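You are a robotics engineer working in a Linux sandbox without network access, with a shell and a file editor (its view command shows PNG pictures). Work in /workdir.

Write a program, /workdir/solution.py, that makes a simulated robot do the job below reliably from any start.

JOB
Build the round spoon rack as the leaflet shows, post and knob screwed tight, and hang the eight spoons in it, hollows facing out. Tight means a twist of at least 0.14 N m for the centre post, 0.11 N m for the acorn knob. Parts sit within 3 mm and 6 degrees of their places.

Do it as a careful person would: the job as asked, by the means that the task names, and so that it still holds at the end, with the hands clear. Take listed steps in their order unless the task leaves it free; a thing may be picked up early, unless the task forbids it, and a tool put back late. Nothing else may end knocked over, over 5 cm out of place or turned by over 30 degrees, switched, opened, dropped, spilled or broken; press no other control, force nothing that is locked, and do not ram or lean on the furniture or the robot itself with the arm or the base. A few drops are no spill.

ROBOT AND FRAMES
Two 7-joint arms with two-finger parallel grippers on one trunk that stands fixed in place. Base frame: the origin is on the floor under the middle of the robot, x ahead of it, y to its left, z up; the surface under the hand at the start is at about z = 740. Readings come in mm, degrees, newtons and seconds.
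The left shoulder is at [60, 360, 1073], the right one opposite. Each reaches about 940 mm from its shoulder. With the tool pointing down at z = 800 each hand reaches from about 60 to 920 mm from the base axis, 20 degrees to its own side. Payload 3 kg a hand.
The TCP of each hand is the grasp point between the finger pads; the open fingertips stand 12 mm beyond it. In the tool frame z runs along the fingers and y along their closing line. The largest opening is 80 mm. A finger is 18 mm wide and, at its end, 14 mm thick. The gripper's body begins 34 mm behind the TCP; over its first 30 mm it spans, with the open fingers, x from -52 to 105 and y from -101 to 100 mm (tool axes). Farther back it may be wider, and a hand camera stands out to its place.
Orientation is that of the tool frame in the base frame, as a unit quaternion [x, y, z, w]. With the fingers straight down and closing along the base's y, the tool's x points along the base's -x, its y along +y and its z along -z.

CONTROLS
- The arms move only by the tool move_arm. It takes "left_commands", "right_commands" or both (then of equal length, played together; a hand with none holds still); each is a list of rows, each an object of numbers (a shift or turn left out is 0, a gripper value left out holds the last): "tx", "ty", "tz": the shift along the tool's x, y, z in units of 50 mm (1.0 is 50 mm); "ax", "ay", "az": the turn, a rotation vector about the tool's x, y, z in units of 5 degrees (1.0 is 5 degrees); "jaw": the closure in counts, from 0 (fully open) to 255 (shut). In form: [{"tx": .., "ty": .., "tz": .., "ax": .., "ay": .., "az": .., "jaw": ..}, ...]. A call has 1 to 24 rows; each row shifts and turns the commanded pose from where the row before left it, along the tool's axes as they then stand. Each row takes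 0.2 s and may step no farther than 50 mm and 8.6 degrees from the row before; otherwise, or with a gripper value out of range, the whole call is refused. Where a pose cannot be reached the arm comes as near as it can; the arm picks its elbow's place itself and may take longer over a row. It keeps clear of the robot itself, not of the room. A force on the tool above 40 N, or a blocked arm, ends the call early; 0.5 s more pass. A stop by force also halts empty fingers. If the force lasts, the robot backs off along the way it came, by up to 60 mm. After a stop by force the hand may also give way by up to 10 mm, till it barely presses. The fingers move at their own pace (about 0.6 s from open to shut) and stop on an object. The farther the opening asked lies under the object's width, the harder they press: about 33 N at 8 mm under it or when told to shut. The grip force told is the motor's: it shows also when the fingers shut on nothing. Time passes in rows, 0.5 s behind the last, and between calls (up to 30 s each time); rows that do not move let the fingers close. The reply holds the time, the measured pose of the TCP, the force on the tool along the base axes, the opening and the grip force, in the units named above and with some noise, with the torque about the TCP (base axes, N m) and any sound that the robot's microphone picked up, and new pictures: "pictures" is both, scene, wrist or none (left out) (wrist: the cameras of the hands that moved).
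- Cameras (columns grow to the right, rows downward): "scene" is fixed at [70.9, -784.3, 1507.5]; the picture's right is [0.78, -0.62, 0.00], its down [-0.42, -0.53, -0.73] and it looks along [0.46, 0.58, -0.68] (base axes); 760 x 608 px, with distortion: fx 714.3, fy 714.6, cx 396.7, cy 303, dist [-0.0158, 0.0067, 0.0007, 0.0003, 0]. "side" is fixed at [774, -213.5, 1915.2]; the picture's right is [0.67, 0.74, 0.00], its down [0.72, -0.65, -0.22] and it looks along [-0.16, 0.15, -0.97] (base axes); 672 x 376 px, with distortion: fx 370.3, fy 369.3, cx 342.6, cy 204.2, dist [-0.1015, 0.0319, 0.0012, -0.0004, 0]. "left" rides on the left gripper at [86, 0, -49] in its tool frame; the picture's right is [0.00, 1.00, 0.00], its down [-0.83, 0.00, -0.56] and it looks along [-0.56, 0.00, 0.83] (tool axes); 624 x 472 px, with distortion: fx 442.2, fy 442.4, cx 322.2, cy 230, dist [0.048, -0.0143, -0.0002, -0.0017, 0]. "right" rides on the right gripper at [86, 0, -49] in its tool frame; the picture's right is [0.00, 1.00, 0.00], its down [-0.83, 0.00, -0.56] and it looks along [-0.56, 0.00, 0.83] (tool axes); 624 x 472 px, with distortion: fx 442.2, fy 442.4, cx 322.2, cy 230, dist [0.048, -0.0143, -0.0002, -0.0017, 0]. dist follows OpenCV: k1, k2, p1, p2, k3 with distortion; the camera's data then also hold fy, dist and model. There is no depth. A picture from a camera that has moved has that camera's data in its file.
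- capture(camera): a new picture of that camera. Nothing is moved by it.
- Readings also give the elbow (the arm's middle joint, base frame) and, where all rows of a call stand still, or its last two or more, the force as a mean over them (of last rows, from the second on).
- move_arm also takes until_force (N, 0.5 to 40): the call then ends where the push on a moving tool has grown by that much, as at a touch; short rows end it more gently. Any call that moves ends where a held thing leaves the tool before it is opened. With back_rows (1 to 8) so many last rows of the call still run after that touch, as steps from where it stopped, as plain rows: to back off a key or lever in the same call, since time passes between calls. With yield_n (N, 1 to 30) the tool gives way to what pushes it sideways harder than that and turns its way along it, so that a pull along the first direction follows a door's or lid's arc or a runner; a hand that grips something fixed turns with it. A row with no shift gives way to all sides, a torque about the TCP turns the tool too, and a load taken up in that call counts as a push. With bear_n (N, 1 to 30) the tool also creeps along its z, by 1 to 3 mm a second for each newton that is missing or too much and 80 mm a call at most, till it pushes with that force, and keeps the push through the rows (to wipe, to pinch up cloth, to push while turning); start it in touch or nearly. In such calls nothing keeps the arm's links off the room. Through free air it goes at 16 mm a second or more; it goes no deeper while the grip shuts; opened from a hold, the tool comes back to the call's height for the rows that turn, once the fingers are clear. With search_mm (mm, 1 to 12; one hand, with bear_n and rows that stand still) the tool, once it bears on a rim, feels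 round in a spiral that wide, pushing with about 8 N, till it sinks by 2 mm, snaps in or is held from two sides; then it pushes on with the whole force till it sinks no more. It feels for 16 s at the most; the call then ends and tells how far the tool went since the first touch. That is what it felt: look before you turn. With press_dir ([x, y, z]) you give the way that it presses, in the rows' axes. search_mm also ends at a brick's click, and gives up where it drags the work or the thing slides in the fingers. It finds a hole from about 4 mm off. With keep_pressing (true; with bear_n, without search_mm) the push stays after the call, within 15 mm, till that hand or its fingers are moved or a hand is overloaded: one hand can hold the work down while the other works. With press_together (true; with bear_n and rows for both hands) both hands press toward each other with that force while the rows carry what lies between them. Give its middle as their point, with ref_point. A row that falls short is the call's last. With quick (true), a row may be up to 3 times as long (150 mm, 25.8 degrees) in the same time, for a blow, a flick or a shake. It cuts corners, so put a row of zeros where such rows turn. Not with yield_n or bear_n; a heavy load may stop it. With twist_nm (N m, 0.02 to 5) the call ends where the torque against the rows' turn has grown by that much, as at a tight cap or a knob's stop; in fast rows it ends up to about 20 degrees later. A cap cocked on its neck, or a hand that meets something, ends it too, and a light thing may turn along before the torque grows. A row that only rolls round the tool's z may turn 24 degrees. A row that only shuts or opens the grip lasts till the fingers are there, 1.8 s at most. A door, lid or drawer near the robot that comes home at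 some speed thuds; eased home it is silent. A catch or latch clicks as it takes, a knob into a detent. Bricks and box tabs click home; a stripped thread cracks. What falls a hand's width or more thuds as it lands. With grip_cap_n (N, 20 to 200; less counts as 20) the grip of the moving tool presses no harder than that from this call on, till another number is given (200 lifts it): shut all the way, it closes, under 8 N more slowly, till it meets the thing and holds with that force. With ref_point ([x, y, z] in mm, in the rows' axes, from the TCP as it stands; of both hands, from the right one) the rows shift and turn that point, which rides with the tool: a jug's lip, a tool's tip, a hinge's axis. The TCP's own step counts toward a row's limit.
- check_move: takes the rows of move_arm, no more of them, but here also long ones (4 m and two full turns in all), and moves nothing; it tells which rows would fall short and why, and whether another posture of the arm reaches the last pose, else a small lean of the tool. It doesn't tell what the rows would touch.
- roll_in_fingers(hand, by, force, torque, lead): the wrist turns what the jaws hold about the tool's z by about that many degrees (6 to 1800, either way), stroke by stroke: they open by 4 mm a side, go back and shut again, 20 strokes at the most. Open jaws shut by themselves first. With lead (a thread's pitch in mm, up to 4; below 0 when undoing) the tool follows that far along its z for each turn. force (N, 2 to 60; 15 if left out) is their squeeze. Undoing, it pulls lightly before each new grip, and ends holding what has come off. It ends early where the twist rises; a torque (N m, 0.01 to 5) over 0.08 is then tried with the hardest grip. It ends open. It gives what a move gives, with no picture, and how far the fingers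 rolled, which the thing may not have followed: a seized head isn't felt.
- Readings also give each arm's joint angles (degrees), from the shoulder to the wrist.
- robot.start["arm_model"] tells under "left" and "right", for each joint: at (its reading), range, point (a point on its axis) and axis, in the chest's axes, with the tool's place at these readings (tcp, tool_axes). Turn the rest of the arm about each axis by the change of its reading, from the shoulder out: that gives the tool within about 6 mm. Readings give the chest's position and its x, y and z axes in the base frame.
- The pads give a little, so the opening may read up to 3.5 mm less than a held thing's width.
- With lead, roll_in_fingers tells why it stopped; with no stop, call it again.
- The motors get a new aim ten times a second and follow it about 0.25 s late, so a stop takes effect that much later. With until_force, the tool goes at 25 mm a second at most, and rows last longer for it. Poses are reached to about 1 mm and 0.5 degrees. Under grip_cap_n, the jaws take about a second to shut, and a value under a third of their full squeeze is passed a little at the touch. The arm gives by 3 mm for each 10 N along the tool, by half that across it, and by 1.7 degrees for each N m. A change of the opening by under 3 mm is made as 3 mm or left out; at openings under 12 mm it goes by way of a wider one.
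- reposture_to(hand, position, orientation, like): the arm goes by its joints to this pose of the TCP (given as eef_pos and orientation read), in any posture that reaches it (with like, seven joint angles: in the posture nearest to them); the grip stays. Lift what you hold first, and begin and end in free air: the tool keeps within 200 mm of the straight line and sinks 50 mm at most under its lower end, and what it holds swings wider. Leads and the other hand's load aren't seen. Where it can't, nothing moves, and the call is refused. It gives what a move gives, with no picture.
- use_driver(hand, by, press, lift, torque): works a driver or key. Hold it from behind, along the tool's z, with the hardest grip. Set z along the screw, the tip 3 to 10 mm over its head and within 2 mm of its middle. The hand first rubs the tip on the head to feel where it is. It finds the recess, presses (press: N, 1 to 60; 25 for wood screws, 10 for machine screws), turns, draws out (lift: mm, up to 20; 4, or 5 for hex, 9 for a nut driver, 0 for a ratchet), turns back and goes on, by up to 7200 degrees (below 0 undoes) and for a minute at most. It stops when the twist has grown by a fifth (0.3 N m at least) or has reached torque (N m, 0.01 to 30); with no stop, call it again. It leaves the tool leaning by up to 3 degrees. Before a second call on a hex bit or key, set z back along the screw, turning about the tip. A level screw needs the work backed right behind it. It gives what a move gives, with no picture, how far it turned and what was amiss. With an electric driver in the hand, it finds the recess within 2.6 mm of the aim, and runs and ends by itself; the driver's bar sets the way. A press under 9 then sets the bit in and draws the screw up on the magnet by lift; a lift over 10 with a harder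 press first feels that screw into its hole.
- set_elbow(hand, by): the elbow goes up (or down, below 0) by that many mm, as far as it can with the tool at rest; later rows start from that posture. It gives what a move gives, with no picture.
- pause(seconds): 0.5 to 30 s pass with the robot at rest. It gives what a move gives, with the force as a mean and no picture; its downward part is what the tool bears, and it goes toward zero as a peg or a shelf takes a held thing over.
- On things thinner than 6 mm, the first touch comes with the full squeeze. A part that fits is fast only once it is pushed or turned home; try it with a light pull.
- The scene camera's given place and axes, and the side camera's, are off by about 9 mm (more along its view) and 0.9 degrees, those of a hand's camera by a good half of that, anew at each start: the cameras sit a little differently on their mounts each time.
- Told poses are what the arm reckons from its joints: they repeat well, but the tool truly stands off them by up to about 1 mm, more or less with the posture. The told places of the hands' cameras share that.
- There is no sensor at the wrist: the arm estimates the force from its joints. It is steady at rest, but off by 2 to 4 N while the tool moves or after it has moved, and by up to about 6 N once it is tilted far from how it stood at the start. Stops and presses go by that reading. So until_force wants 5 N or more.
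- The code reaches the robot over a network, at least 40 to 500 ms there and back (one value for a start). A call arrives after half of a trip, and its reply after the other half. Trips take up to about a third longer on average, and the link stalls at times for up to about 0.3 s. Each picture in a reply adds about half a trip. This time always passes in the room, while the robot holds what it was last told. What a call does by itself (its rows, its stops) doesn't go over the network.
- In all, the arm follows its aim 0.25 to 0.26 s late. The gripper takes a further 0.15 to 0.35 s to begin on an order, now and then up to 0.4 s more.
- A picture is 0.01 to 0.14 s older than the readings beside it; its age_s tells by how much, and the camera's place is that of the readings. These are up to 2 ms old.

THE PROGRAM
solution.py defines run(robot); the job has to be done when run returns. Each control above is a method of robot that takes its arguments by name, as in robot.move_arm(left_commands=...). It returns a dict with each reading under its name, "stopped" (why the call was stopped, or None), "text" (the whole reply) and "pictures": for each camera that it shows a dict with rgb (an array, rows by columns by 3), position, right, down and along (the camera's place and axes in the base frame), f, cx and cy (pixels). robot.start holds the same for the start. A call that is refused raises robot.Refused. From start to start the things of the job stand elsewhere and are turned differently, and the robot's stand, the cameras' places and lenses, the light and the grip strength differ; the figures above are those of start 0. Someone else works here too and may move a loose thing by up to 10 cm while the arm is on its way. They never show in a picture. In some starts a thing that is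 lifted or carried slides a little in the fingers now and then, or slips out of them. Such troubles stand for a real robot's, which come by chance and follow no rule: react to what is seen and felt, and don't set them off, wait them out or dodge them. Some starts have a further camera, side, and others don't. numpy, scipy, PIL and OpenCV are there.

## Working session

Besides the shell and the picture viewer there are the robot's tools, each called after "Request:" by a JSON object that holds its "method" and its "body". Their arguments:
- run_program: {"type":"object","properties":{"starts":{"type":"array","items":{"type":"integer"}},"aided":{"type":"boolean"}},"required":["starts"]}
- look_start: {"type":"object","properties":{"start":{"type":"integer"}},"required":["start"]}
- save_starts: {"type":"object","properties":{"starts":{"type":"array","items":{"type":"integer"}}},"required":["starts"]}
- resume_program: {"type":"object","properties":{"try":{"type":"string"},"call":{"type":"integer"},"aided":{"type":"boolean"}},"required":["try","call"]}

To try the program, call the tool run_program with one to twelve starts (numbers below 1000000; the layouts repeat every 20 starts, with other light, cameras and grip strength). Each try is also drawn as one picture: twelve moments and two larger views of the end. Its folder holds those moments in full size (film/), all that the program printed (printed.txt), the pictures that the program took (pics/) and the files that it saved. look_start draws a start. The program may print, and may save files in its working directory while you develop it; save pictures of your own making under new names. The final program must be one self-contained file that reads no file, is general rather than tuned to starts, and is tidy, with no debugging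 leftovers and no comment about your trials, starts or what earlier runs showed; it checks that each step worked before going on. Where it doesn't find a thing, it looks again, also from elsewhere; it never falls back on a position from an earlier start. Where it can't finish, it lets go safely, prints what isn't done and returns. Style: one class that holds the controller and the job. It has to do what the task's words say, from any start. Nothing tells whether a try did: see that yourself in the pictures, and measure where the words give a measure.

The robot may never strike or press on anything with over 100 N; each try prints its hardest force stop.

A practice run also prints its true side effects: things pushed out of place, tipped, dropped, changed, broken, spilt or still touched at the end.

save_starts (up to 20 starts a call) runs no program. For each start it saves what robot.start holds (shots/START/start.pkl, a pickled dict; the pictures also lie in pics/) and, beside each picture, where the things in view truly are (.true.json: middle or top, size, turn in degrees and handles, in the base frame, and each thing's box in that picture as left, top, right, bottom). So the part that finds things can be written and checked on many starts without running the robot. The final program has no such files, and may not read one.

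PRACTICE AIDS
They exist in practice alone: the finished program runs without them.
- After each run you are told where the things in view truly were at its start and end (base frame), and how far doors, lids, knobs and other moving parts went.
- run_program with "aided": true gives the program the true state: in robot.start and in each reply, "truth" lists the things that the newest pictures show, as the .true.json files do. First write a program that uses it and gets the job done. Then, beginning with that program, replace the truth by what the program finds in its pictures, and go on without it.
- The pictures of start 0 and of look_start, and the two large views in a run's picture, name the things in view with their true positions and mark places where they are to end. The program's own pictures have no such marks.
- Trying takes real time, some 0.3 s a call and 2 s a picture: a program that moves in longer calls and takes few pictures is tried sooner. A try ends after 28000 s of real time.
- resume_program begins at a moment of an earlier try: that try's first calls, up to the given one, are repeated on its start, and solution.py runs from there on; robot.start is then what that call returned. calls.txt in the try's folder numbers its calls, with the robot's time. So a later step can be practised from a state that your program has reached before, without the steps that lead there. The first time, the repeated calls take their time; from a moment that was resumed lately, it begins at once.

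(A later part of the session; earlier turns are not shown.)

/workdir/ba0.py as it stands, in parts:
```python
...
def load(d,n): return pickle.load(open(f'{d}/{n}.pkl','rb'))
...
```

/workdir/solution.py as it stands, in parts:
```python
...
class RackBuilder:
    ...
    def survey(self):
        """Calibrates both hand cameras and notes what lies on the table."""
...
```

Request:
{"method": "run_program", "body": {"starts": [192,193,194,195,196,197,198,199,200,201,202,203]}}

```text
start 192: the program ran to its end; ended at 1940 s after 1084 calls; force stops 0; side effects: none; picture: runs/058_start192/film.png
truly, at the start (base frame, mm): spoon rack foot middle [620.0, 41.0, 819.0], turned -33.0 degrees; large spoon wheel middle [608.0, -205.0, 753.0], turned -103.0 degrees; small crown wheel middle [448.0, -431.0, 751.0], turned 129.0 degrees; boxwood spindle middle [372.0, -130.0, 784.0], turned -93.0 degrees; boxwood spindle middle [370.0, -172.0, 784.0], turned -93.0 degrees; boxwood spindle middle [368.0, -214.0, 784.0], turned -93.0 degrees; boxwood spindle middle [366.0, -256.0, 784.0], turned -93.0 degrees; boxwood spindle middle [416.0, -132.0, 784.0], turned -93.0 degrees; boxwood spindle middle [414.0, -174.0, 784.0], turned -93.0 degrees; boxwood spindle middle [412.0, -216.0, 784.0], turned -93.0 degrees; boxwood spindle middle [410.0, -258.0, 784.0], turned -93.0 degrees; boxwood spoon middle [428.0, 434.0, 756.0], turned -86.0 degrees; boxwood spoon middle [432.0, 376.0, 756.0], turned -86.0 degrees; boxwood spoon middle [436.0, 318.0, 756.0], turned -86.0 degrees; boxwood spoon middle [440.0, 260.0, 756.0], turned -86.0 degrees; boxwood spoon middle [632.0, 406.0, 756.0], turned -86.0 degrees
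truly, at the end (base frame, mm): spoon rack foot middle [619.0, 43.0, 819.0], turned -108.0 degrees; large spoon wheel middle [620.0, 42.0, 878.0], turned -167.0 degrees; small crown wheel middle [619.0, 42.0, 944.0], turned -167.0 degrees; boxwood spindle middle [570.0, 51.0, 905.0], turned -82.0 degrees; boxwood spindle middle [579.0, 14.0, 905.0], turned -83.0 degrees; boxwood spindle middle [611.0, -7.0, 905.0], turned 7.0 degrees; boxwood spindle middle [649.0, 1.0, 905.0], turned -31.0 degrees; boxwood spindle middle [669.0, 34.0, 905.0], turned 98.0 degrees; boxwood spindle middle [661.0, 71.0, 905.0], turned 106.0 degrees; boxwood spindle middle [628.0, 92.0, 905.0], turned 151.0 degrees; boxwood spindle middle [591.0, 83.0, 905.0], turned 148.0 degrees; boxwood spoon middle [699.0, 60.0, 863.0], turned 103.0 degrees; boxwood spoon middle [663.0, 110.0, 863.0], turned 148.0 degrees; boxwood spoon middle [552.0, 86.0, 863.0], turned -122.0 degrees; boxwood spoon middle [688.0, -1.0, 863.0], turned 58.0 degrees; boxwood spoon middle [602.0, 121.0, 863.0], turned -168.0 degrees
The rack is built and its eight spoons hang in it.

start 193: the program ran to its end; ended at 1762 s after 1100 calls; force stops 0; side effects: none; picture: runs/058_start193/film.png
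truly, at the start (base frame, mm): spoon rack foot middle [591.0, 3.0, 819.0], turned -61.0 degrees; large spoon wheel middle [642.0, -222.0, 753.0], turned -98.0 degrees; small crown wheel middle [551.0, -446.0, 751.0], turned -169.0 degrees; boxwood spindle middle [411.0, -111.0, 784.0], turned -99.0 degrees; boxwood spindle middle [404.0, -153.0, 784.0], turned -99.0 degrees; boxwood spindle middle [398.0, -194.0, 784.0], turned -99.0 degrees; boxwood spindle middle [391.0, -236.0, 784.0], turned -99.0 degrees; boxwood spindle middle [454.0, -118.0, 784.0], turned -99.0 degrees; boxwood spindle middle [448.0, -160.0, 784.0], turned -99.0 degrees; boxwood spindle middle [441.0, -201.0, 784.0], turned -99.0 degrees; boxwood spindle middle [435.0, -243.0, 784.0], turned -99.0 degrees; boxwood spoon middle [459.0, 439.0, 756.0], turned -89.0 degrees; boxwood spoon middle [460.0, 382.0, 756.0], turned -89.0 degrees; boxwood spoon middle [461.0, 324.0, 756.0], turned -89.0 degrees; boxwood spoon middle [462.0, 266.0, 756.0], turned -89.0 degrees; boxwood spoon middle [646.0, 403.0, 756.0], turned -91.0 degrees
truly, at the end (base frame, mm): spoon rack foot middle [594.0, 23.0, 819.0], turned -69.0 degrees; large spoon wheel middle [595.0, 23.0, 878.0], turned -110.0 degrees; small crown wheel middle [594.0, 23.0, 944.0], turned -65.0 degrees; boxwood spindle middle [561.0, -14.0, 905.0], turned -62.0 degrees; boxwood spindle middle [597.0, -27.0, 905.0], turned 9.0 degrees; boxwood spindle middle [631.0, -11.0, 905.0], turned 61.0 degrees; boxwood spindle middle [645.0, 25.0, 905.0], turned 60.0 degrees; boxwood spindle middle [629.0, 60.0, 905.0], turned 108.0 degrees; boxwood spindle middle [593.0, 73.0, 905.0], turned 152.0 degrees; boxwood spindle middle [558.0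, 57.0, 905.0], turned 152.0 degrees; boxwood spindle middle [545.0, 21.0, 905.0], turned -64.0 degrees; boxwood spoon middle [561.0, 95.0, 863.0], turned -155.0 degrees; boxwood spoon middle [522.0, -11.0, 863.0], turned -66.0 degrees; boxwood spoon middle [670.0, -5.0, 863.0], turned 69.0 degrees; boxwood spoon middle [667.0, 56.0, 863.0], turned 114.0 degrees; boxwood spoon middle [520.0, 50.0, 863.0], turned -110.0 degrees
The rack is built and its eight spoons hang in it.

start 194: the program ran to its end; ended at 1865 s after 1164 calls; force stops 0; side effects: none; picture: runs/058_start194/film.png
truly, at the start (base frame, mm): spoon rack foot middle [622.0, -95.0, 819.0], turned -7.0 degrees; large spoon wheel middle [657.0, -296.0, 753.0], turned -80.0 degrees; small crown wheel middle [516.0, -606.0, 751.0], turned -50.0 degrees; boxwood spindle middle [433.0, -231.0, 784.0], turned -90.0 degrees; boxwood spindle middle [434.0, -273.0, 784.0], turned -90.0 degrees; boxwood spindle middle [434.0, -315.0, 784.0], turned -90.0 degrees; boxwood spindle middle [434.0, -357.0, 784.0], turned -90.0 degrees; boxwood spindle middle [477.0, -231.0, 784.0], turned -90.0 degrees; boxwood spindle middle [478.0, -273.0, 784.0], turned -90.0 degrees; boxwood spindle middle [478.0, -315.0, 784.0], turned -90.0 degrees; boxwood spindle middle [478.0, -357.0, 784.0], turned -90.0 degrees; boxwood spoon middle [501.0, 289.0, 756.0], turned -94.0 degrees; boxwood spoon middle [497.0, 231.0, 756.0], turned -94.0 degrees; boxwood spoon middle [493.0, 173.0, 756.0], turned -94.0 degrees; boxwood spoon middle [490.0, 115.0, 756.0], turned -94.0 degrees; boxwood spoon middle [691.0, 239.0, 756.0], turned -91.0 degrees
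truly, at the end (base frame, mm): spoon rack foot middle [630.0, -97.0, 819.0], turned -15.0 degrees; large spoon wheel middle [630.0, -97.0, 878.0], turned -77.0 degrees; small crown wheel middle [630.0, -97.0, 944.0], turned 103.0 degrees; boxwood spindle middle [622.0, -146.0, 905.0], turned 6.0 degrees; boxwood spindle middle [659.0, -137.0, 905.0], turned 45.0 degrees; boxwood spindle middle [589.0, -126.0, 905.0], turned -38.0 degrees; boxwood spindle middle [679.0, -105.0, 905.0], turned 63.0 degrees; boxwood spindle middle [581.0, -88.0, 905.0], turned -75.0 degrees; boxwood spindle middle [601.0, -56.0, 905.0], turned 167.0 degrees; boxwood spoon middle [587.0, -165.0, 863.0], turned -32.0 degrees; boxwood spoon middle [698.0, -140.0, 863.0], turned 59.0 degrees; boxwood spoon middle [674.0, -29.0, 863.0], turned 148.0 degrees; boxwood spoon middle [563.0, -54.0, 863.0], turned -122.0 degrees; boxwood spoon middle [648.0, -176.0, 863.0], turned 13.0 degrees; boxwood spoon middle [709.0, -79.0, 863.0], turned 103.0 degrees; boxwood spoon middle [613.0, -19.0, 863.0], turned -167.0 degrees
Trouble: the crown is not where it was.
The rack is built and its eight spoons hang in it.

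start 195: the program ran to its end; ended at 1719 s after 1017 calls; force stops 0; side effects: none; picture: runs/058_start195/film.png
truly, at the start (base frame, mm): spoon rack foot middle [595.0, -178.0, 819.0], turned -171.0 degrees; large spoon wheel middle [613.0, -400.0, 753.0], turned -92.0 degrees; small crown wheel middle [548.0, -601.0, 751.0], turned -156.0 degrees; boxwood spindle middle [422.0, -283.0, 784.0], turned -100.0 degrees; boxwood spindle middle [414.0, -324.0, 784.0], turned -100.0 degrees; boxwood spindle middle [406.0, -365.0, 784.0], turned -100.0 degrees; boxwood spindle middle [399.0, -407.0, 784.0], turned -100.0 degrees; boxwood spindle middle [465.0, -291.0, 784.0], turned -100.0 degrees; boxwood spindle middle [457.0, -332.0, 784.0], turned -100.0 degrees; boxwood spindle middle [450.0, -373.0, 784.0], turned -100.0 degrees; boxwood spindle middle [442.0, -415.0, 784.0], turned -100.0 degrees; boxwood spoon middle [442.0, 244.0, 756.0], turned -86.0 degrees; boxwood spoon middle [447.0, 186.0, 756.0], turned -86.0 degrees; boxwood spoon middle [451.0, 128.0, 756.0], turned -86.0 degrees; boxwood spoon middle [455.0, 70.0, 756.0], turned -86.0 degrees; boxwood spoon middle [701.0, 246.0, 756.0], turned -112.0 degrees
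truly, at the end (base frame, mm): spoon rack foot middle [593.0, -95.0, 819.0], turned 170.0 degrees; large spoon wheel middle [594.0, -95.0, 878.0], turned -80.0 degrees; small crown wheel middle [594.0, -95.0, 944.0], turned -35.0 degrees; boxwood spindle middle [583.0, -143.0, 905.0], turned -2.0 degrees; boxwood spindle middle [620.0, -137.0, 905.0], turned 46.0 degrees; boxwood spindle middle [642.0, -105.0, 905.0], turned 90.0 degrees; boxwood spindle middle [636.0, -68.0, 905.0], turned 96.0 degrees; boxwood spindle middle [605.0, -46.0, 905.0], turned -179.0 degrees; boxwood spindle middle [567.0, -53.0, 905.0], turned 179.0 degrees; boxwood spindle middle [545.0, -84.0, 905.0], turned 179.0 degrees; boxwood spindle middle [551.0, -122.0, 905.0], turned -92.0 degrees; boxwood spoon middle [608.0, -174.0, 863.0], turned 9.0 degrees; boxwood spoon middle [640.0, -29.0, 863.0], turned 145.0 degrees; boxwood spoon middle [580.0, -15.0, 863.0], turned -169.0 degrees; boxwood spoon middle [515.0, -108.0, 863.0], turned -80.0 degrees; boxwood spoon middle [548.0, -160.0, 863.0], turned -36.0 degrees
Trouble: the foot is not where it was.
The rack is built and its eight spoons hang in it.

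start 196: the program ran to its end; ended at 2019 s after 1280 calls; force stops 1, the hardest at 52 N; side effects: none; picture: runs/058_start196/film.png
truly, at the start (base frame, mm): spoon rack foot middle [559.0, -119.0, 819.0], turned 158.0 degrees; large spoon wheel middle [555.0, -365.0, 753.0], turned -99.0 degrees; small crown wheel middle [385.0, -637.0, 751.0], turned -14.0 degrees; boxwood spindle middle [329.0, -301.0, 784.0], turned -79.0 degrees; boxwood spindle middle [336.0, -342.0, 784.0], turned -79.0 degrees; boxwood spindle middle [344.0, -383.0, 784.0], turned -79.0 degrees; boxwood spindle middle [352.0, -425.0, 784.0], turned -79.0 degrees; boxwood spindle middle [372.0, -293.0, 784.0], turned -79.0 degrees; boxwood spindle middle [380.0, -334.0, 784.0], turned -79.0 degrees; boxwood spindle middle [388.0, -375.0, 784.0], turned -79.0 degrees; boxwood spindle middle [396.0, -416.0, 784.0], turned -79.0 degrees; boxwood spoon middle [406.0, 240.0, 756.0], turned -93.0 degrees; boxwood spoon middle [403.0, 182.0, 756.0], turned -93.0 degrees; boxwood spoon middle [400.0, 124.0, 756.0], turned -93.0 degrees; boxwood spoon middle [397.0, 66.0, 756.0], turned -93.0 degrees; boxwood spoon middle [596.0, 222.0, 756.0], turned -95.0 degrees
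truly, at the end (base frame, mm): spoon rack foot middle [553.0, -52.0, 819.0], turned 141.0 degrees; large spoon wheel middle [553.0, -52.0, 878.0], turned -112.0 degrees; small crown wheel middle [553.0, -52.0, 944.0], turned 23.0 degrees; boxwood spindle middle [589.0, -87.0, 905.0], turned -90.0 degrees; boxwood spindle middle [553.0, -102.0, 905.0], turned -135.0 degrees; boxwood spindle middle [518.0, -87.0, 905.0], turned 118.0 degrees; boxwood spindle middle [503.0, -52.0, 905.0], turned -28.0 degrees; boxwood spindle middle [518.0, -17.0, 905.0], turned -104.0 degrees; boxwood spindle middle [604.0, -51.0, 905.0], turned -163.0 degrees; boxwood spindle middle [553.0, -2.0, 905.0], turned 123.0 degrees; boxwood spindle middle [588.0, -16.0, 905.0], turned 172.0 degrees; boxwood spoon middle [628.0, -82.0, 863.0], turned 67.0 degrees; boxwood spoon middle [627.0, -21.0, 863.0], turned 114.0 degrees; boxwood spoon middle [479.0, -22.0, 863.0], turned -113.0 degrees; boxwood spoon middle [480.0, -83.0, 863.0], turned -67.0 degrees; boxwood spoon middle [584.0, 22.0, 863.0], turned 159.0 degrees
Trouble: the left hand met something on its way down.
Trouble: the left hand met something on its way down.
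Trouble: the spindle slipped out of the right hand.
Trouble: the knob is not tight yet.
The rack is built and its eight spoons hang in it.

start 197: the program ran to its end; ended at 2530 s after 1588 calls; force stops 0; side effects: none; picture: runs/058_start197/film.png
truly, at the start (base frame, mm): spoon rack foot middle [488.0, -76.0, 819.0], turned -55.0 degrees; large spoon wheel middle [508.0, -294.0, 753.0], turned -89.0 degrees; small crown wheel middle [390.0, -575.0, 751.0], turned 147.0 degrees; boxwood spindle middle [281.0, -176.0, 784.0], turned -94.0 degrees; boxwood spindle middle [278.0, -217.0, 784.0], turned -94.0 degrees; boxwood spindle middle [275.0, -259.0, 784.0], turned -94.0 degrees; boxwood spindle middle [272.0, -301.0, 784.0], turned -94.0 degrees; boxwood spindle middle [325.0, -179.0, 784.0], turned -94.0 degrees; boxwood spindle middle [322.0, -221.0, 784.0], turned -94.0 degrees; boxwood spindle middle [319.0, -263.0, 784.0], turned -94.0 degrees; boxwood spindle middle [315.0, -305.0, 784.0], turned -94.0 degrees; boxwood spoon middle [327.0, 311.0, 756.0], turned -86.0 degrees; boxwood spoon middle [331.0, 253.0, 756.0], turned -86.0 degrees; boxwood spoon middle [335.0, 195.0, 756.0], turned -86.0 degrees; boxwood spoon middle [339.0, 137.0, 756.0], turned -86.0 degrees; boxwood spoon middle [528.0, 262.0, 756.0], turned -91.0 degrees
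truly, at the end (base frame, mm): spoon rack foot middle [491.0, -76.0, 819.0], turned 103.0 degrees; large spoon wheel middle [491.0, -76.0, 878.0], turned 121.0 degrees; small crown wheel middle [491.0, -76.0, 944.0], turned 76.0 degrees; boxwood spindle middle [521.0, -35.0, 905.0], turned -6.0 degrees; boxwood spindle middle [483.0, -27.0, 905.0], turned -81.0 degrees; boxwood spindle middle [450.0, -46.0, 905.0], turned 98.0 degrees; boxwood spindle middle [442.0, -84.0, 905.0], turned 117.0 degrees; boxwood spindle middle [462.0, -116.0, 905.0], turned 9.0 degrees; boxwood spindle middle [499.0, -125.0, 905.0], turned -46.0 degrees; boxwood spindle middle [531.0, -105.0, 905.0], turned 148.0 degrees; boxwood spindle middle [540.0, -68.0, 905.0], turned -52.0 degrees; boxwood spoon middle [559.0, -34.0, 863.0], turned 122.0 degrees; boxwood spoon middle [449.0, -8.0, 863.0], turned -149.0 degrees; boxwood spoon middle [422.0, -117.0, 863.0], turned -59.0 degrees; boxwood spoon middle [533.0, -144.0, 863.0], turned 33.0 degrees; boxwood spoon middle [509.0, 2.0, 863.0], turned 166.0 degrees
Trouble: the spoon slipped out of the right hand.
Trouble: no hand can get at the spoon.
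Trouble: no hand can get at the spoon.
Trouble: no hand can get at the spoon.
Trouble: no hand can get at the spoon.
Trouble: no hand can get at the spoon.
Trouble: no hand can get at the spoon.
Trouble: no hand can get at the spoon.
Trouble: no hand can get at the spoon.
Trouble: no hand can get at the spoon.
Trouble: no hand can get at the spoon.
Trouble: no hand can get at the spoon.
Not done: hang the spoons; turn the rack back.

start 198: the program ran to its end; ended at 2177 s after 1130 calls; force stops 0; side effects: none; picture: runs/058_start198/film.png
truly, at the start (base frame, mm): spoon rack foot middle [619.0, 73.0, 819.0], turned 42.0 degrees; large spoon wheel middle [618.0, -171.0, 753.0], turned -90.0 degrees; small crown wheel middle [465.0, -444.0, 751.0], turned 55.0 degrees; boxwood spindle middle [416.0, -69.0, 784.0], turned -89.0 degrees; boxwood spindle middle [417.0, -111.0, 784.0], turned -89.0 degrees; boxwood spindle middle [417.0, -153.0, 784.0], turned -89.0 degrees; boxwood spindle middle [418.0, -195.0, 784.0], turned -89.0 degrees; boxwood spindle middle [460.0, -68.0, 784.0], turned -89.0 degrees; boxwood spindle middle [461.0, -110.0, 784.0], turned -89.0 degrees; boxwood spindle middle [461.0, -152.0, 784.0], turned -89.0 degrees; boxwood spindle middle [462.0, -194.0, 784.0], turned -89.0 degrees; boxwood spoon middle [445.0, 416.0, 756.0], turned -96.0 degrees; boxwood spoon middle [439.0, 358.0, 756.0], turned -96.0 degrees; boxwood spoon middle [433.0, 301.0, 756.0], turned -96.0 degrees; boxwood spoon middle [426.0, 243.0, 756.0], turned -96.0 degrees; boxwood spoon middle [645.0, 389.0, 756.0], turned -93.0 degrees
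truly, at the end (base frame, mm): spoon rack foot middle [618.0, 76.0, 819.0], turned 40.0 degrees; large spoon wheel middle [619.0, 76.0, 878.0], turned -64.0 degrees; small crown wheel middle [619.0, 76.0, 944.0], turned 160.0 degrees; boxwood spindle middle [585.0, 39.0, 905.0], turned -57.0 degrees; boxwood spindle middle [652.0, 113.0, 905.0], turned 142.0 degrees; boxwood spindle middle [656.0, 42.0, 905.0], turned 3.0 degrees; boxwood spindle middle [669.0, 78.0, 905.0], turned 51.0 degrees; boxwood spindle middle [616.0, 126.0, 905.0], turned -174.0 degrees; boxwood spindle middle [581.0, 109.0, 905.0], turned 156.0 degrees; boxwood spindle middle [569.0, 73.0, 905.0], turned -176.0 degrees; boxwood spindle middle [622.0, 26.0, 905.0], turned -2.0 degrees; boxwood spoon middle [654.0, 3.0, 863.0], turned 25.0 degrees; boxwood spoon middle [691.0, 111.0, 863.0], turned 116.0 degrees; boxwood spoon middle [543.0, 102.0, 863.0], turned -109.0 degrees; boxwood spoon middle [584.0, 148.0, 863.0], turned -155.0 degrees; boxwood spoon middle [694.0, 50.0, 863.0], turned 71.0 degrees
Trouble: the left hand missed the knob.
Trouble: the knob is not where it was.
Trouble: the left hand missed the knob.
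Trouble: the knob is not where it was.
Trouble: the knob is not where it was.
Trouble: the spindle is not where it was.
The rack is built and its eight spoons hang in it.

start 199: the program ran to its end; ended at 1875 s after 1059 calls; force stops 0; side effects: none; picture: runs/058_start199/film.png
truly, at the start (base frame, mm): spoon rack foot middle [666.0, -71.0, 819.0], turned -77.0 degrees; large spoon wheel middle [637.0, -291.0, 753.0], turned -94.0 degrees; small crown wheel middle [691.0, -545.0, 751.0], turned -131.0 degrees; boxwood spindle middle [432.0, -213.0, 784.0], turned -87.0 degrees; boxwood spindle middle [434.0, -255.0, 784.0], turned -87.0 degrees; boxwood spindle middle [436.0, -297.0, 784.0], turned -87.0 degrees; boxwood spindle middle [438.0, -339.0, 784.0], turned -87.0 degrees; boxwood spindle middle [476.0, -211.0, 784.0], turned -87.0 degrees; boxwood spindle middle [478.0, -253.0, 784.0], turned -87.0 degrees; boxwood spindle middle [480.0, -295.0, 784.0], turned -87.0 degrees; boxwood spindle middle [482.0, -337.0, 784.0], turned -87.0 degrees; boxwood spoon middle [507.0, 322.0, 756.0], turned -94.0 degrees; boxwood spoon middle [503.0, 264.0, 756.0], turned -94.0 degrees; boxwood spoon middle [499.0, 206.0, 756.0], turned -94.0 degrees; boxwood spoon middle [494.0, 148.0, 756.0], turned -94.0 degrees; boxwood spoon middle [689.0, 315.0, 756.0], turned -82.0 degrees
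truly, at the end (base frame, mm): spoon rack foot middle [666.0, -65.0, 819.0], turned -93.0 degrees; large spoon wheel middle [666.0, -66.0, 878.0], turned -119.0 degrees; small crown wheel middle [666.0, -65.0, 944.0], turned -120.0 degrees; boxwood spindle middle [660.0, -115.0, 905.0], turned 15.0 degrees; boxwood spindle middle [626.0, -96.0, 906.0], turned -35.0 degrees; boxwood spindle middle [635.0, -26.0, 905.0], turned -116.0 degrees; boxwood spindle middle [672.0, -16.0, 905.0], turned 126.0 degrees; boxwood spindle middle [705.0, -34.0, 905.0], turned 152.0 degrees; boxwood spoon middle [596.0, -26.0, 863.0], turned -119.0 degrees; boxwood spoon middle [627.0, -135.0, 863.0], turned -29.0 degrees; boxwood spoon middle [736.0, -105.0, 863.0], turned 61.0 degrees; boxwood spoon middle [705.0, 4.0, 863.0], turned 151.0 degrees; boxwood spoon middle [589.0, -88.0, 863.0], turned -74.0 degrees; boxwood spoon middle [688.0, -142.0, 863.0], turned 16.0 degrees; boxwood spoon middle [743.0, -43.0, 863.0], turned 105.0 degrees; boxwood spoon middle [645.0, 11.0, 863.0], turned -164.0 degrees
The rack is built and its eight spoons hang in it.

start 200: the program ran to its end; ended at 2333 s after 1480 calls; force stops 0; side effects: none; picture: runs/058_start200/film.png
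truly, at the start (base frame, mm): spoon rack foot middle [692.0, -95.0, 819.0], turned 74.0 degrees; large spoon wheel middle [703.0, -312.0, 753.0], turned -96.0 degrees; small crown wheel middle [563.0, -565.0, 751.0], turned 16.0 degrees; boxwood spindle middle [498.0, -211.0, 784.0], turned -99.0 degrees; boxwood spindle middle [491.0, -252.0, 784.0], turned -99.0 degrees; boxwood spindle middle [484.0, -294.0, 784.0], turned -99.0 degrees; boxwood spindle middle [478.0, -335.0, 784.0], turned -99.0 degrees; boxwood spindle middle [541.0, -218.0, 784.0], turned -99.0 degrees; boxwood spindle middle [535.0, -259.0, 784.0], turned -99.0 degrees; boxwood spindle middle [528.0, -301.0, 784.0], turned -99.0 degrees; boxwood spindle middle [521.0, -342.0, 784.0], turned -99.0 degrees; boxwood spoon middle [529.0, 280.0, 756.0], turned -81.0 degrees; boxwood spoon middle [538.0, 222.0, 756.0], turned -81.0 degrees; boxwood spoon middle [547.0, 165.0, 756.0], turned -81.0 degrees; boxwood spoon middle [555.0, 108.0, 756.0], turned -81.0 degrees; boxwood spoon middle [853.0, 296.0, 756.0], turned -127.0 degrees
truly, at the end (base frame, mm): spoon rack foot middle [694.0, -79.0, 819.0], turned 47.0 degrees; large spoon wheel middle [694.0, -78.0, 878.0], turned -129.0 degrees; small crown wheel middle [693.0, -78.0, 944.0], turned 96.0 degrees; boxwood spindle middle [649.0, -102.0, 905.0], turned -99.0 degrees; boxwood spindle middle [679.0, -126.0, 905.0], turned -52.0 degrees; boxwood spindle middle [717.0, -122.0, 905.0], turned 43.0 degrees; boxwood spindle middle [742.0, -93.0, 905.0], turned 42.0 degrees; boxwood spindle middle [738.0, -54.0, 905.0], turned 90.0 degrees; boxwood spindle middle [708.0, -30.0, 905.0], turned 131.0 degrees; boxwood spindle middle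 [670.0, -34.0, 905.0], turned 131.0 degrees; boxwood spindle middle [646.0, -63.0, 905.0], turned -96.0 degrees; boxwood spoon middle [701.0, -158.0, 863.0], turned 4.0 degrees; boxwood spoon middle [745.0, -16.0, 863.0], turned 141.0 degrees; boxwood spoon middle [686.0, 1.0, 863.0], turned -175.0 degrees; boxwood spoon middle [632.0, -27.0, 863.0], turned -129.0 degrees; boxwood spoon middle [853.0, 296.0, 756.0], turned -127.0 degrees
Trouble: the spoon slipped out of the right hand.
Trouble: no spoon is to be seen.
Trouble: no spoon is to be seen.
Trouble: no spoon is to be seen.
Trouble: no spoon is to be seen.
Trouble: no spoon is to be seen.
Trouble: no spoon is to be seen.
Trouble: no spoon is to be seen.
Trouble: no spoon is to be seen.
Trouble: no spoon is to be seen.
Trouble: no spoon is to be seen.
Trouble: no spoon is to be seen.
Trouble: no spoon is to be seen.
Not done: hang the spoons.

start 201: the program ran to its end; ended at 1699 s after 1122 calls; force stops 0; side effects: none; picture: runs/058_start201/film.png
truly, at the start (base frame, mm): spoon rack foot middle [470.0, -24.0, 819.0], turned -86.0 degrees; large spoon wheel middle [524.0, -319.0, 753.0], turned 176.0 degrees; small crown wheel middle [364.0, -527.0, 751.0], turned 109.0 degrees; boxwood spindle middle [301.0, -222.0, 784.0], turned -93.0 degrees; boxwood spindle middle [299.0, -264.0, 784.0], turned -93.0 degrees; boxwood spindle middle [297.0, -306.0, 784.0], turned -93.0 degrees; boxwood spindle middle [295.0, -348.0, 784.0], turned -93.0 degrees; boxwood spindle middle [345.0, -224.0, 784.0], turned -93.0 degrees; boxwood spindle middle [343.0, -266.0, 784.0], turned -93.0 degrees; boxwood spindle middle [341.0, -308.0, 784.0], turned -93.0 degrees; boxwood spindle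 middle [339.0, -350.0, 784.0], turned -93.0 degrees; boxwood spoon middle [360.0, 290.0, 756.0], turned -88.0 degrees; boxwood spoon middle [361.0, 232.0, 756.0], turned -88.0 degrees; boxwood spoon middle [363.0, 175.0, 756.0], turned -88.0 degrees; boxwood spoon middle [365.0, 117.0, 756.0], turned -88.0 degrees; boxwood spoon middle [565.0, 310.0, 756.0], turned -96.0 degrees
truly, at the end (base frame, mm): spoon rack foot middle [474.0, -15.0, 819.0], turned -111.0 degrees; large spoon wheel middle [475.0, -15.0, 878.0], turned -160.0 degrees; small crown wheel middle [474.0, -15.0, 944.0], turned 154.0 degrees; boxwood spindle middle [472.0, -65.0, 905.0], turned 86.0 degrees; boxwood spindle middle [508.0, -52.0, 905.0], turned -103.0 degrees; boxwood spindle middle [524.0, -18.0, 905.0], turned -38.0 degrees; boxwood spindle middle [512.0, 19.0, 905.0], turned -133.0 degrees; boxwood spindle middle [477.0, 35.0, 905.0], turned 109.0 degrees; boxwood spindle middle [441.0, 22.0, 905.0], turned 157.0 degrees; boxwood spindle middle [424.0, -12.0, 905.0], turned 118.0 degrees; boxwood spindle middle [437.0, -48.0, 905.0], turned 167.0 degrees; boxwood spoon middle [501.0, -90.0, 863.0], turned 20.0 degrees; boxwood spoon middle [550.0, 11.0, 863.0], turned 109.0 degrees; boxwood spoon middle [448.0, 60.0, 863.0], turned -161.0 degrees; boxwood spoon middle [402.0, 19.0, 863.0], turned -115.0 degrees; boxwood spoon middle [441.0, -87.0, 863.0], turned -26.0 degrees
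The rack is built and its eight spoons hang in it.

start 202: the program ran to its end; ended at 2062 s after 1263 calls; force stops 1, the hardest at 40 N; side effects: none; picture: runs/058_start202/film.png
truly, at the start (base frame, mm): spoon rack foot middle [483.0, -96.0, 819.0], turned 69.0 degrees; large spoon wheel middle [519.0, -311.0, 753.0], turned -90.0 degrees; small crown wheel middle [459.0, -504.0, 751.0], turned -105.0 degrees; boxwood spindle middle [320.0, -229.0, 784.0], turned -81.0 degrees; boxwood spindle middle [327.0, -271.0, 784.0], turned -81.0 degrees; boxwood spindle middle [333.0, -312.0, 784.0], turned -81.0 degrees; boxwood spindle middle [340.0, -354.0, 784.0], turned -81.0 degrees; boxwood spindle middle [364.0, -222.0, 784.0], turned -81.0 degrees; boxwood spindle middle [370.0, -264.0, 784.0], turned -81.0 degrees; boxwood spindle middle [377.0, -305.0, 784.0], turned -81.0 degrees; boxwood spindle middle [383.0, -347.0, 784.0], turned -81.0 degrees; boxwood spoon middle [367.0, 342.0, 756.0], turned -102.0 degrees; boxwood spoon middle [355.0, 285.0, 756.0], turned -102.0 degrees; boxwood spoon middle [343.0, 228.0, 756.0], turned -102.0 degrees; boxwood spoon middle [331.0, 171.0, 756.0], turned -102.0 degrees; boxwood spoon middle [584.0, 327.0, 756.0], turned -88.0 degrees
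truly, at the end (base frame, mm): spoon rack foot middle [485.0, -96.0, 819.0], turned -40.0 degrees; large spoon wheel middle [485.0, -96.0, 878.0], turned -152.0 degrees; small crown wheel middle [485.0, -96.0, 944.0], turned -153.0 degrees; boxwood spindle middle [490.0, -146.0, 905.0], turned -126.0 degrees; boxwood spindle middle [453.0, -134.0, 905.0], turned -174.0 degrees; boxwood spindle middle [436.0, -101.0, 905.0], turned 18.0 degrees; boxwood spindle middle [447.0, -64.0, 905.0], turned 22.0 degrees; boxwood spindle middle [481.0, -46.0, 905.0], turned -178.0 degrees; boxwood spindle middle [518.0, -58.0, 905.0], turned 168.0 degrees; boxwood spindle middle [535.0, -92.0, 905.0], turned 36.0 degrees; boxwood spindle middle [524.0, -128.0, 905.0], turned 38.0 degrees; boxwood spoon middle [414.0, -133.0, 863.0], turned -62.0 degrees; boxwood spoon middle [523.0, -167.0, 863.0], turned 28.0 degrees; boxwood spoon middle [556.0, -58.0, 863.0], turned 118.0 degrees; boxwood spoon middle [447.0, -25.0, 863.0], turned -152.0 degrees; boxwood spoon middle [462.0, -173.0, 863.0], turned -18.0 degrees
Trouble: the knob is not tight yet.
Trouble: the knob is not tight yet.
Trouble: the knob is not tight yet.
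The rack is built and its eight spoons hang in it.

start 203: the program ran to its end; ended at 1803 s after 1018 calls; force stops 0; side effects: none; picture: runs/058_start203/film.png
truly, at the start (base frame, mm): spoon rack foot middle [657.0, -112.0, 819.0], turned 20.0 degrees; large spoon wheel middle [734.0, -339.0, 753.0], turned -89.0 degrees; small crown wheel middle [499.0, -542.0, 751.0], turned -122.0 degrees; boxwood spindle middle [453.0, -224.0, 784.0], turned -101.0 degrees; boxwood spindle middle [446.0, -265.0, 784.0], turned -101.0 degrees; boxwood spindle middle [438.0, -306.0, 784.0], turned -101.0 degrees; boxwood spindle middle [430.0, -348.0, 784.0], turned -101.0 degrees; boxwood spindle middle [497.0, -232.0, 784.0], turned -101.0 degrees; boxwood spindle middle [489.0, -273.0, 784.0], turned -101.0 degrees; boxwood spindle middle [481.0, -315.0, 784.0], turned -101.0 degrees; boxwood spindle middle [474.0, -356.0, 784.0], turned -101.0 degrees; boxwood spoon middle [489.0, 322.0, 756.0], turned -81.0 degrees; boxwood spoon middle [498.0, 265.0, 756.0], turned -81.0 degrees; boxwood spoon middle [507.0, 208.0, 756.0], turned -81.0 degrees; boxwood spoon middle [516.0, 150.0, 756.0], turned -81.0 degrees; boxwood spoon middle [705.0, 276.0, 756.0], turned -94.0 degrees
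truly, at the end (base frame, mm): spoon rack foot middle [661.0, -113.0, 819.0], turned 2.0 degrees; large spoon wheel middle [661.0, -113.0, 878.0], turned -78.0 degrees; small crown wheel middle [661.0, -113.0, 944.0], turned -33.0 degrees; boxwood spindle middle [620.0, -141.0, 905.0], turned -29.0 degrees; boxwood spindle middle [652.0, -162.0, 905.0], turned 1.0 degrees; boxwood spindle middle [690.0, -154.0, 905.0], turned 50.0 degrees; boxwood spindle middle [710.0, -122.0, 905.0], turned 48.0 degrees; boxwood spindle middle [703.0, -84.0, 905.0], turned 92.0 degrees; boxwood spindle middle [671.0, -64.0, 906.0], turned 136.0 degrees; boxwood spindle middle [633.0, -71.0, 905.0], turned 150.0 degrees; boxwood spindle middle [612.0, -103.0, 905.0], turned -91.0 degrees; boxwood spoon middle [617.0, -180.0, 863.0], turned -34.0 degrees; boxwood spoon middle [728.0, -157.0, 863.0], turned 56.0 degrees; boxwood spoon middle [705.0, -45.0, 863.0], turned 146.0 degrees; boxwood spoon middle [594.0, -68.0, 863.0], turned -125.0 degrees; boxwood spoon middle [678.0, -192.0, 863.0], turned 10.0 degrees
The rack is built and its eight spoons hang in it.
```

View /workdir/runs/058_start197/film.png

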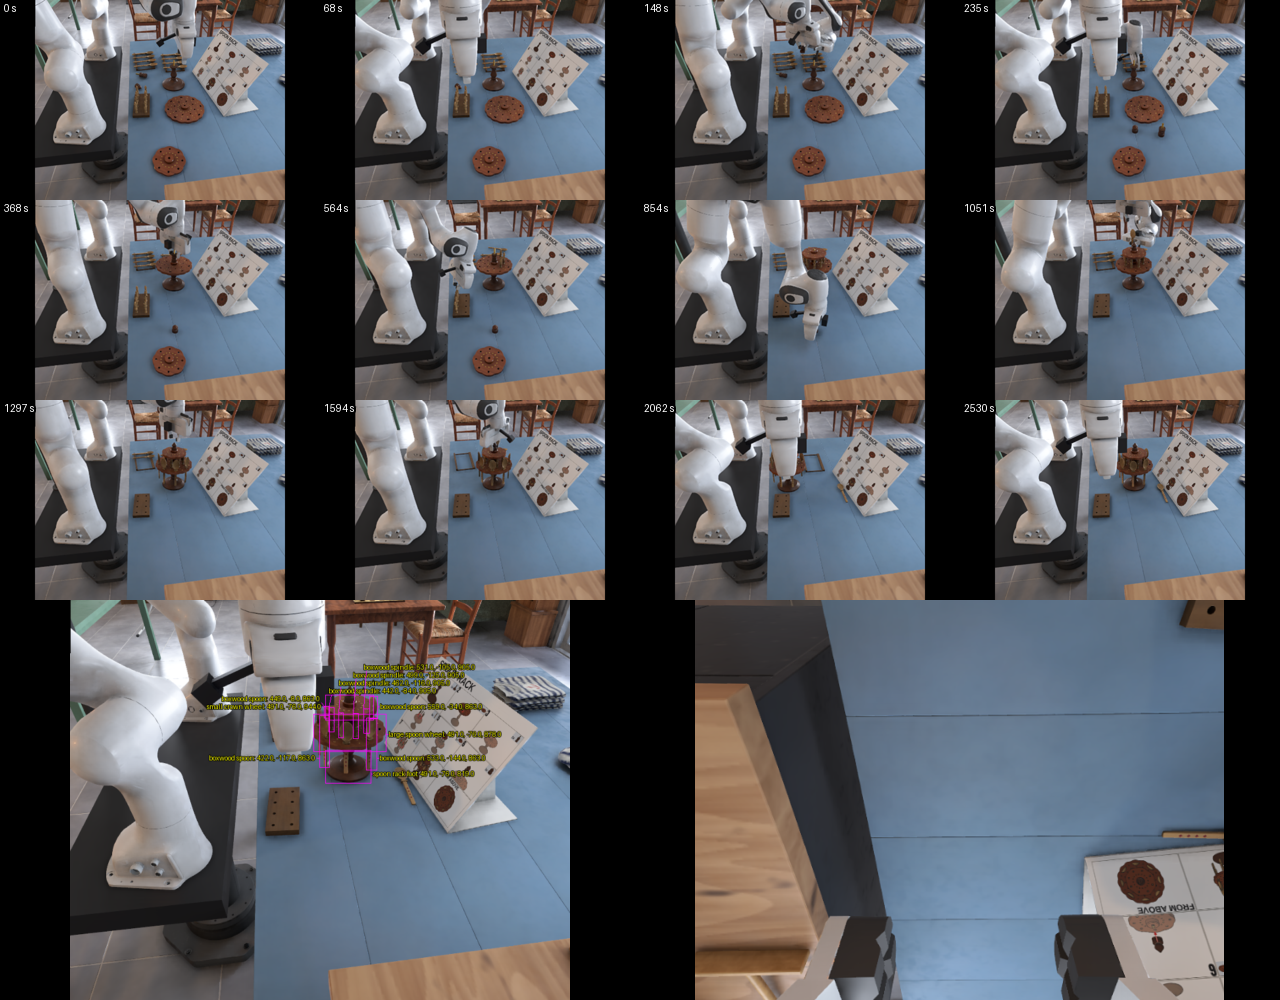

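View /workdir/runs/058_start200/film.png

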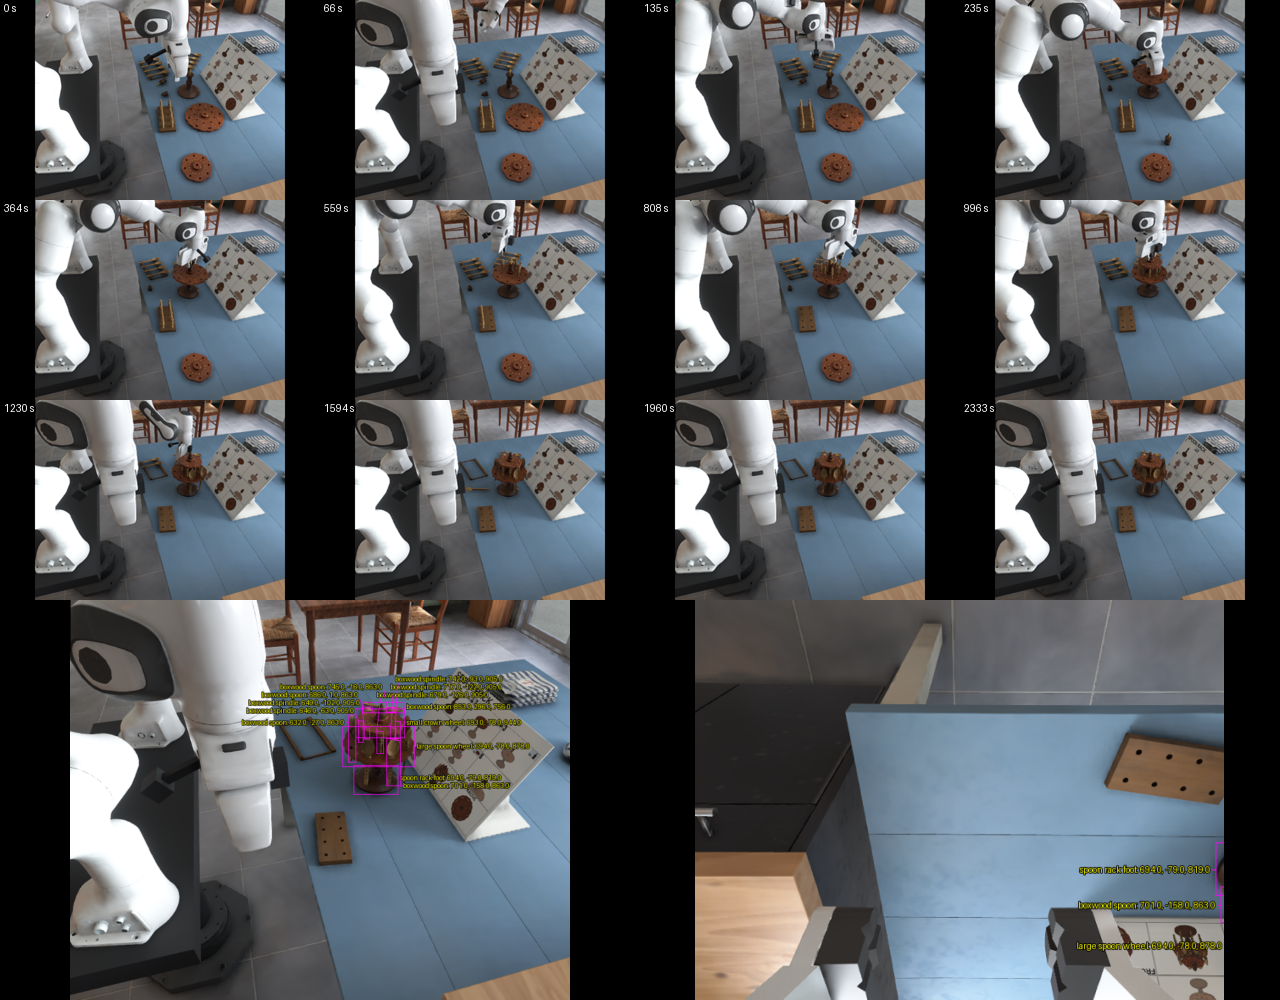

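```bash
cd /workdir; cp -r src old/src_058; cp solution.py old/solution_058.py; ls runs/058_start197 runs/058_start197/film; ls runs/058_start197/pics | tail -60 | grep png | tr '\n' ' '; head -5 runs/058_start197/calls.txt; cat mont.py
```

```text
runs/058_start197:
calls.txt
film
film.png
pics
printed.txt
solution.py

runs/058_start197/film:
00_0s.png
01_68s.png
02_148s.png
03_235s.png
04_368s.png
05_564s.png
06_854s.png
07_1051s.png
08_1297s.png
09_1594s.png
10_2062s.png
11_2530s.png
873_left.png 886_right.png 895_right.png 902_left.png 913_left.png 926_right.png 934_right.png 939_right.png 944_right.png 946_right.png 948_right.png 950_right.png 952_right.png 954_right.png 956_right.png 958_right.png 960_right.png 962_right.png 964_right.png 966_right.png 968_right.png 970_right.png 972_right.png 974_right.png 976_right.png 981_right.png 983_right.png 986_right.png 990_right.png 997_left.png 1 1.9 s reposture_to
2 3.7 s reposture_to
3 3.8 s capture
4 6.5 s reposture_to
5 6.6 s capture
import sys,glob,re,cv2,numpy as np
# mont.py cols scale file...   -> v/a.png
cols,scale=int(sys.argv[1]),float(sys.argv[2]); ims=[]
for f in sys.argv[3:]:
    im=cv2.imread(f); im=np.uint8(255*(im/255)**.75); im=cv2.resize(im,None,fx=scale,fy=scale,interpolation=cv2.INTER_AREA)
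    cv2.putText(im,' '.join(re.findall(r'start(\d+)',f)+[f.split('/')[-1][:-4]]),(5,15),0,0.5,(0,255,255),1); ims.append(im)
while len(ims)%cols: ims.append(ims[0]*0)
cv2.imwrite('v/a.png',np.vstack([np.hstack(ims[i:i+cols]) for i in range(0,len(ims),cols)]))
```

```bash
cd /workdir && ls runs/058_start200/pics | grep png | sort -n | tail -14 | tr '\n' ' '; echo; ls runs/058_start200/pics | grep png | sort -n | head -24 | tr '\n' ' '; python3 mont.py 3 0.8 $(ls runs/058_start200/pics/*left.png | sort -t/ -k4 -n | sed -n '2,5p') $(ls runs/058_start200/pics/*left.png | sort -t/ -k4 -n | tail -5)
```

```text
1516_right.png 1520_left.png 1522_left.png 1524_left.png 1526_left.png 1529_left.png 1533_right.png 1535_right.png 1537_right.png 1539_right.png 1541_right.png 1543_right.png 1545_right.png 1547_right.png 
000_left.png 000_right.png 000_scene.png 000_side.png 003_left.png 006_left.png 008_left.png 010_left.png 016_right.png 018_right.png 020_right.png 023_right.png 026_right.png 028_right.png 030_right.png 033_right.png 035_right.png 037_right.png 044_left.png 046_left.png 049_left.png 051_left.png 054_left.png 056_left.png 
```

View /workdir/v/a.png

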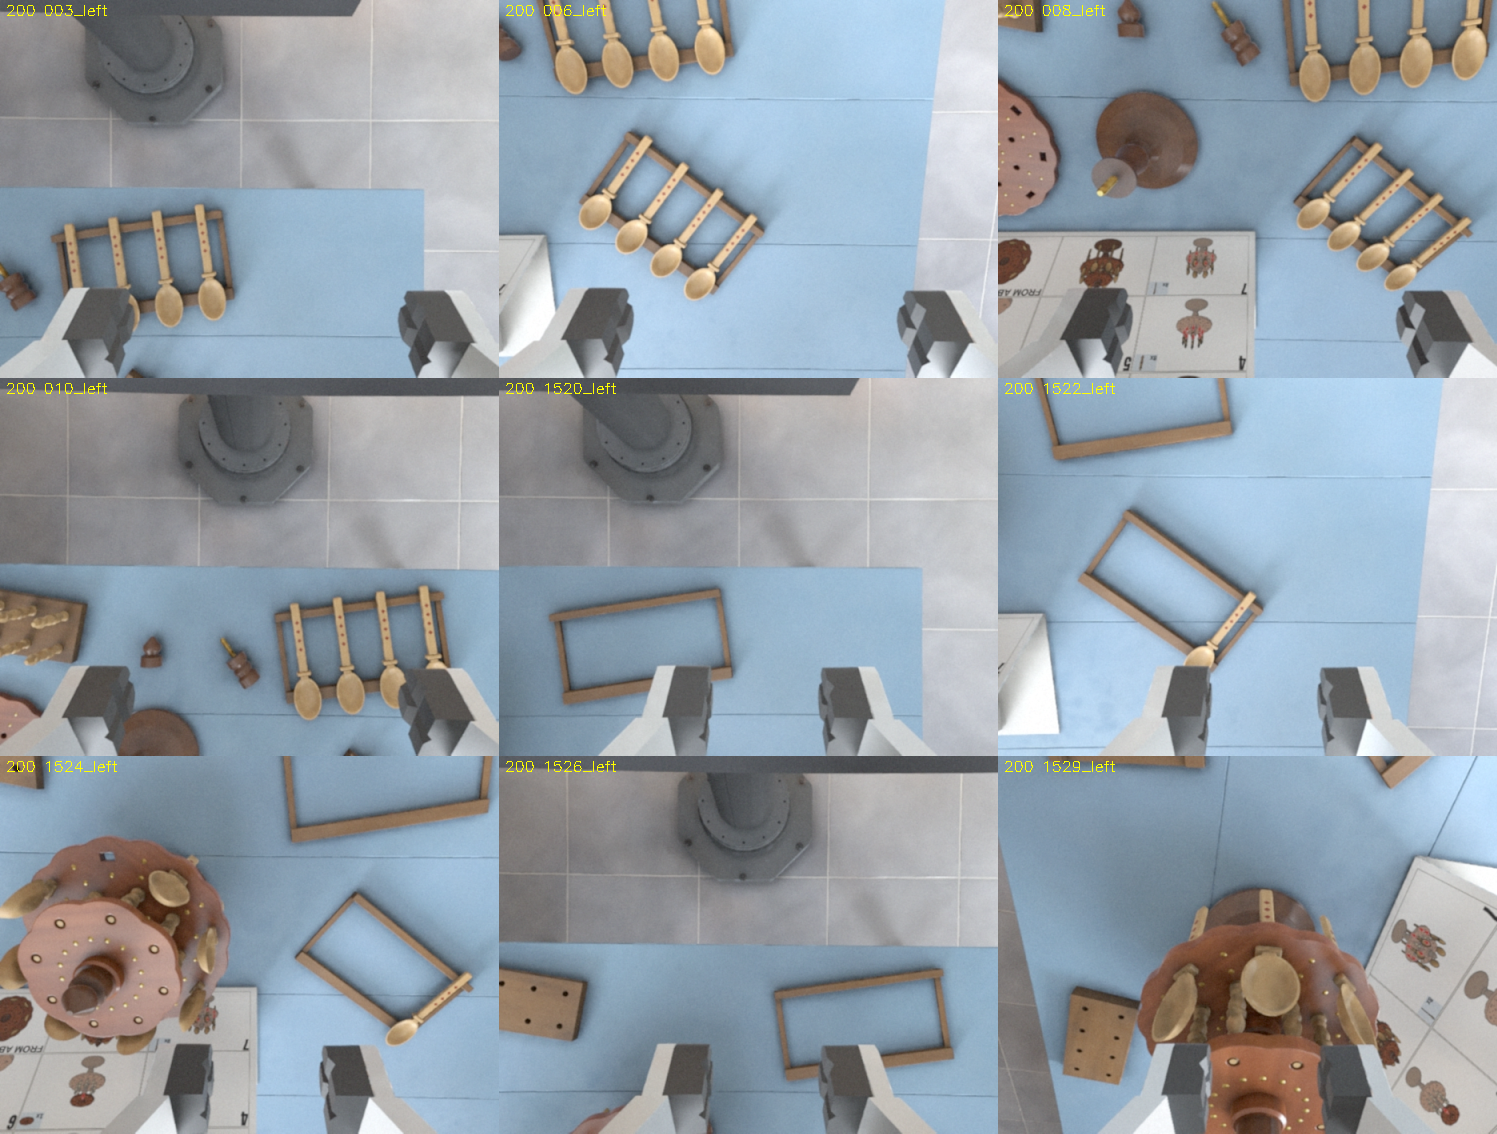

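```bash
cd /workdir && cat > mkstate.py <<'E'
# mkstate.py RUN -> offline survey from the recorded pictures; gives builder b
import sys,glob,json,pickle,cv2,numpy as np
def log(*a): pass
def load_src():
    g={'log':log}; exec(''.join(open(f).read() for f in sorted(glob.glob('/workdir/src/[0-9]*.py'))),g); return g
def pic(run,n,cam):
    f=f'/workdir/runs/{run}/pics/{n:03d}_{cam}'
    p={k:(np.array(v) if isinstance(v,list) else v) for k,v in json.load(open(f+'.json')).items()}
    p['rgb']=cv2.imread(f+'.png')[...,::-1].copy(); p['n']=n; return p
def listing(run):
    return sorted((int(f.split('/')[-1].split('_')[0]),f.split('_')[-1][:-4]) for f in glob.glob(f'/workdir/runs/{run}/pics/*.png'))
def surveyed(run):
    g={'log':log}; exec(open(f'/workdir/runs/{run}/solution.py').read().split('# ================================================================ dev')[0],g)
    seq=[x for x in listing(run) if x[0]>0]
    class B(g['RackBuilder']):
        def park(s,h): pass
        def aim_camera(s,h,*a,**k):
            if seq[0][1]!=h: raise g['OutOfReach']('x')
        def picture(s,h): return pic(run,*seq.pop(0))
    b=B(g['Record'](start=pickle.load(open(glob.glob('/workdir/shots/*/start.pkl')[0],'rb')))); b.survey()
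    st={n:getattr(b,n) for n in ('mount','table','leaflet','room','calibrated','loose')}
    pickle.dump(st,open(f'/workdir/runs/{run}/survey.pkl','wb')); return st
if __name__=='__main__':
    for run in sys.argv[1:]:
        st=surveyed(run); print(run,{h:np.round(m,1) for h,m in st['mount'].items()},{k:len(v) for k,v in st['loose'].items()},[np.round(l.centre) for l in st['leaflet']])
E
cat runs/058_start202/pics/003_left.json | head -c 700; echo; for s in 196 197 200 202; do python3 mkstate.py 058_start$s & done; wait
```

```text
058_start196 {'left': array([-2.1,  0.2, -7.6,  0. ,  0.1, -0.1]), 'right': array([-9.7,  5.4, -4.3,  0.1, -0. ,  0.2])} {'wheel': 1, 'crown': 1, 'foot': 1, 'block': 1, 'spoon': 8, 'post': 1, 'knob': 1, 'spindle': 8} [array([770., -52., 870.])]
058_start202 {'left': array([-1. ,  2.2, -1.7, -0.1,  0.2, -0.2]), 'right': array([-3.7,  0.3, -0.8,  0. , -0.2, -0.2])} {'wheel': 1, 'crown': 1, 'foot': 1, 'block': 1, 'spoon': 8, 'post': 1, 'knob': 1, 'spindle': 8} [array([ 737., -121.,  870.])]
058_start200 {'left': array([-1.8,  1.5, -6.7, -0.1, -0. ,  0. ]), 'right': array([ 2. ,  3.9, -2.8,  0.1, -0.3,  0.3])} {'wheel': 1, 'crown': 1, 'foot': 1, 'block': 1, 'spoon': 7, 'post': 1, 'knob': 1, 'spindle': 8} [array([ 902., -163.,  870.])]
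058_start197 {'left': array([ 6.5,  0.5,  7.5,  0.2, -0.4, -0.4]), 'right': array([-0.2,  2.2,  0.5, -0.3, -0.4,  0.6])} {'wheel': 1, 'crown': 1, 'foot': 1, 'block': 1, 'spoon': 8, 'post': 1, 'knob': 1, 'spindle': 8} [array([ 727., -148.,  870.])]cat: runs/058_start202/pics/003_left.json: No such file or directory
```

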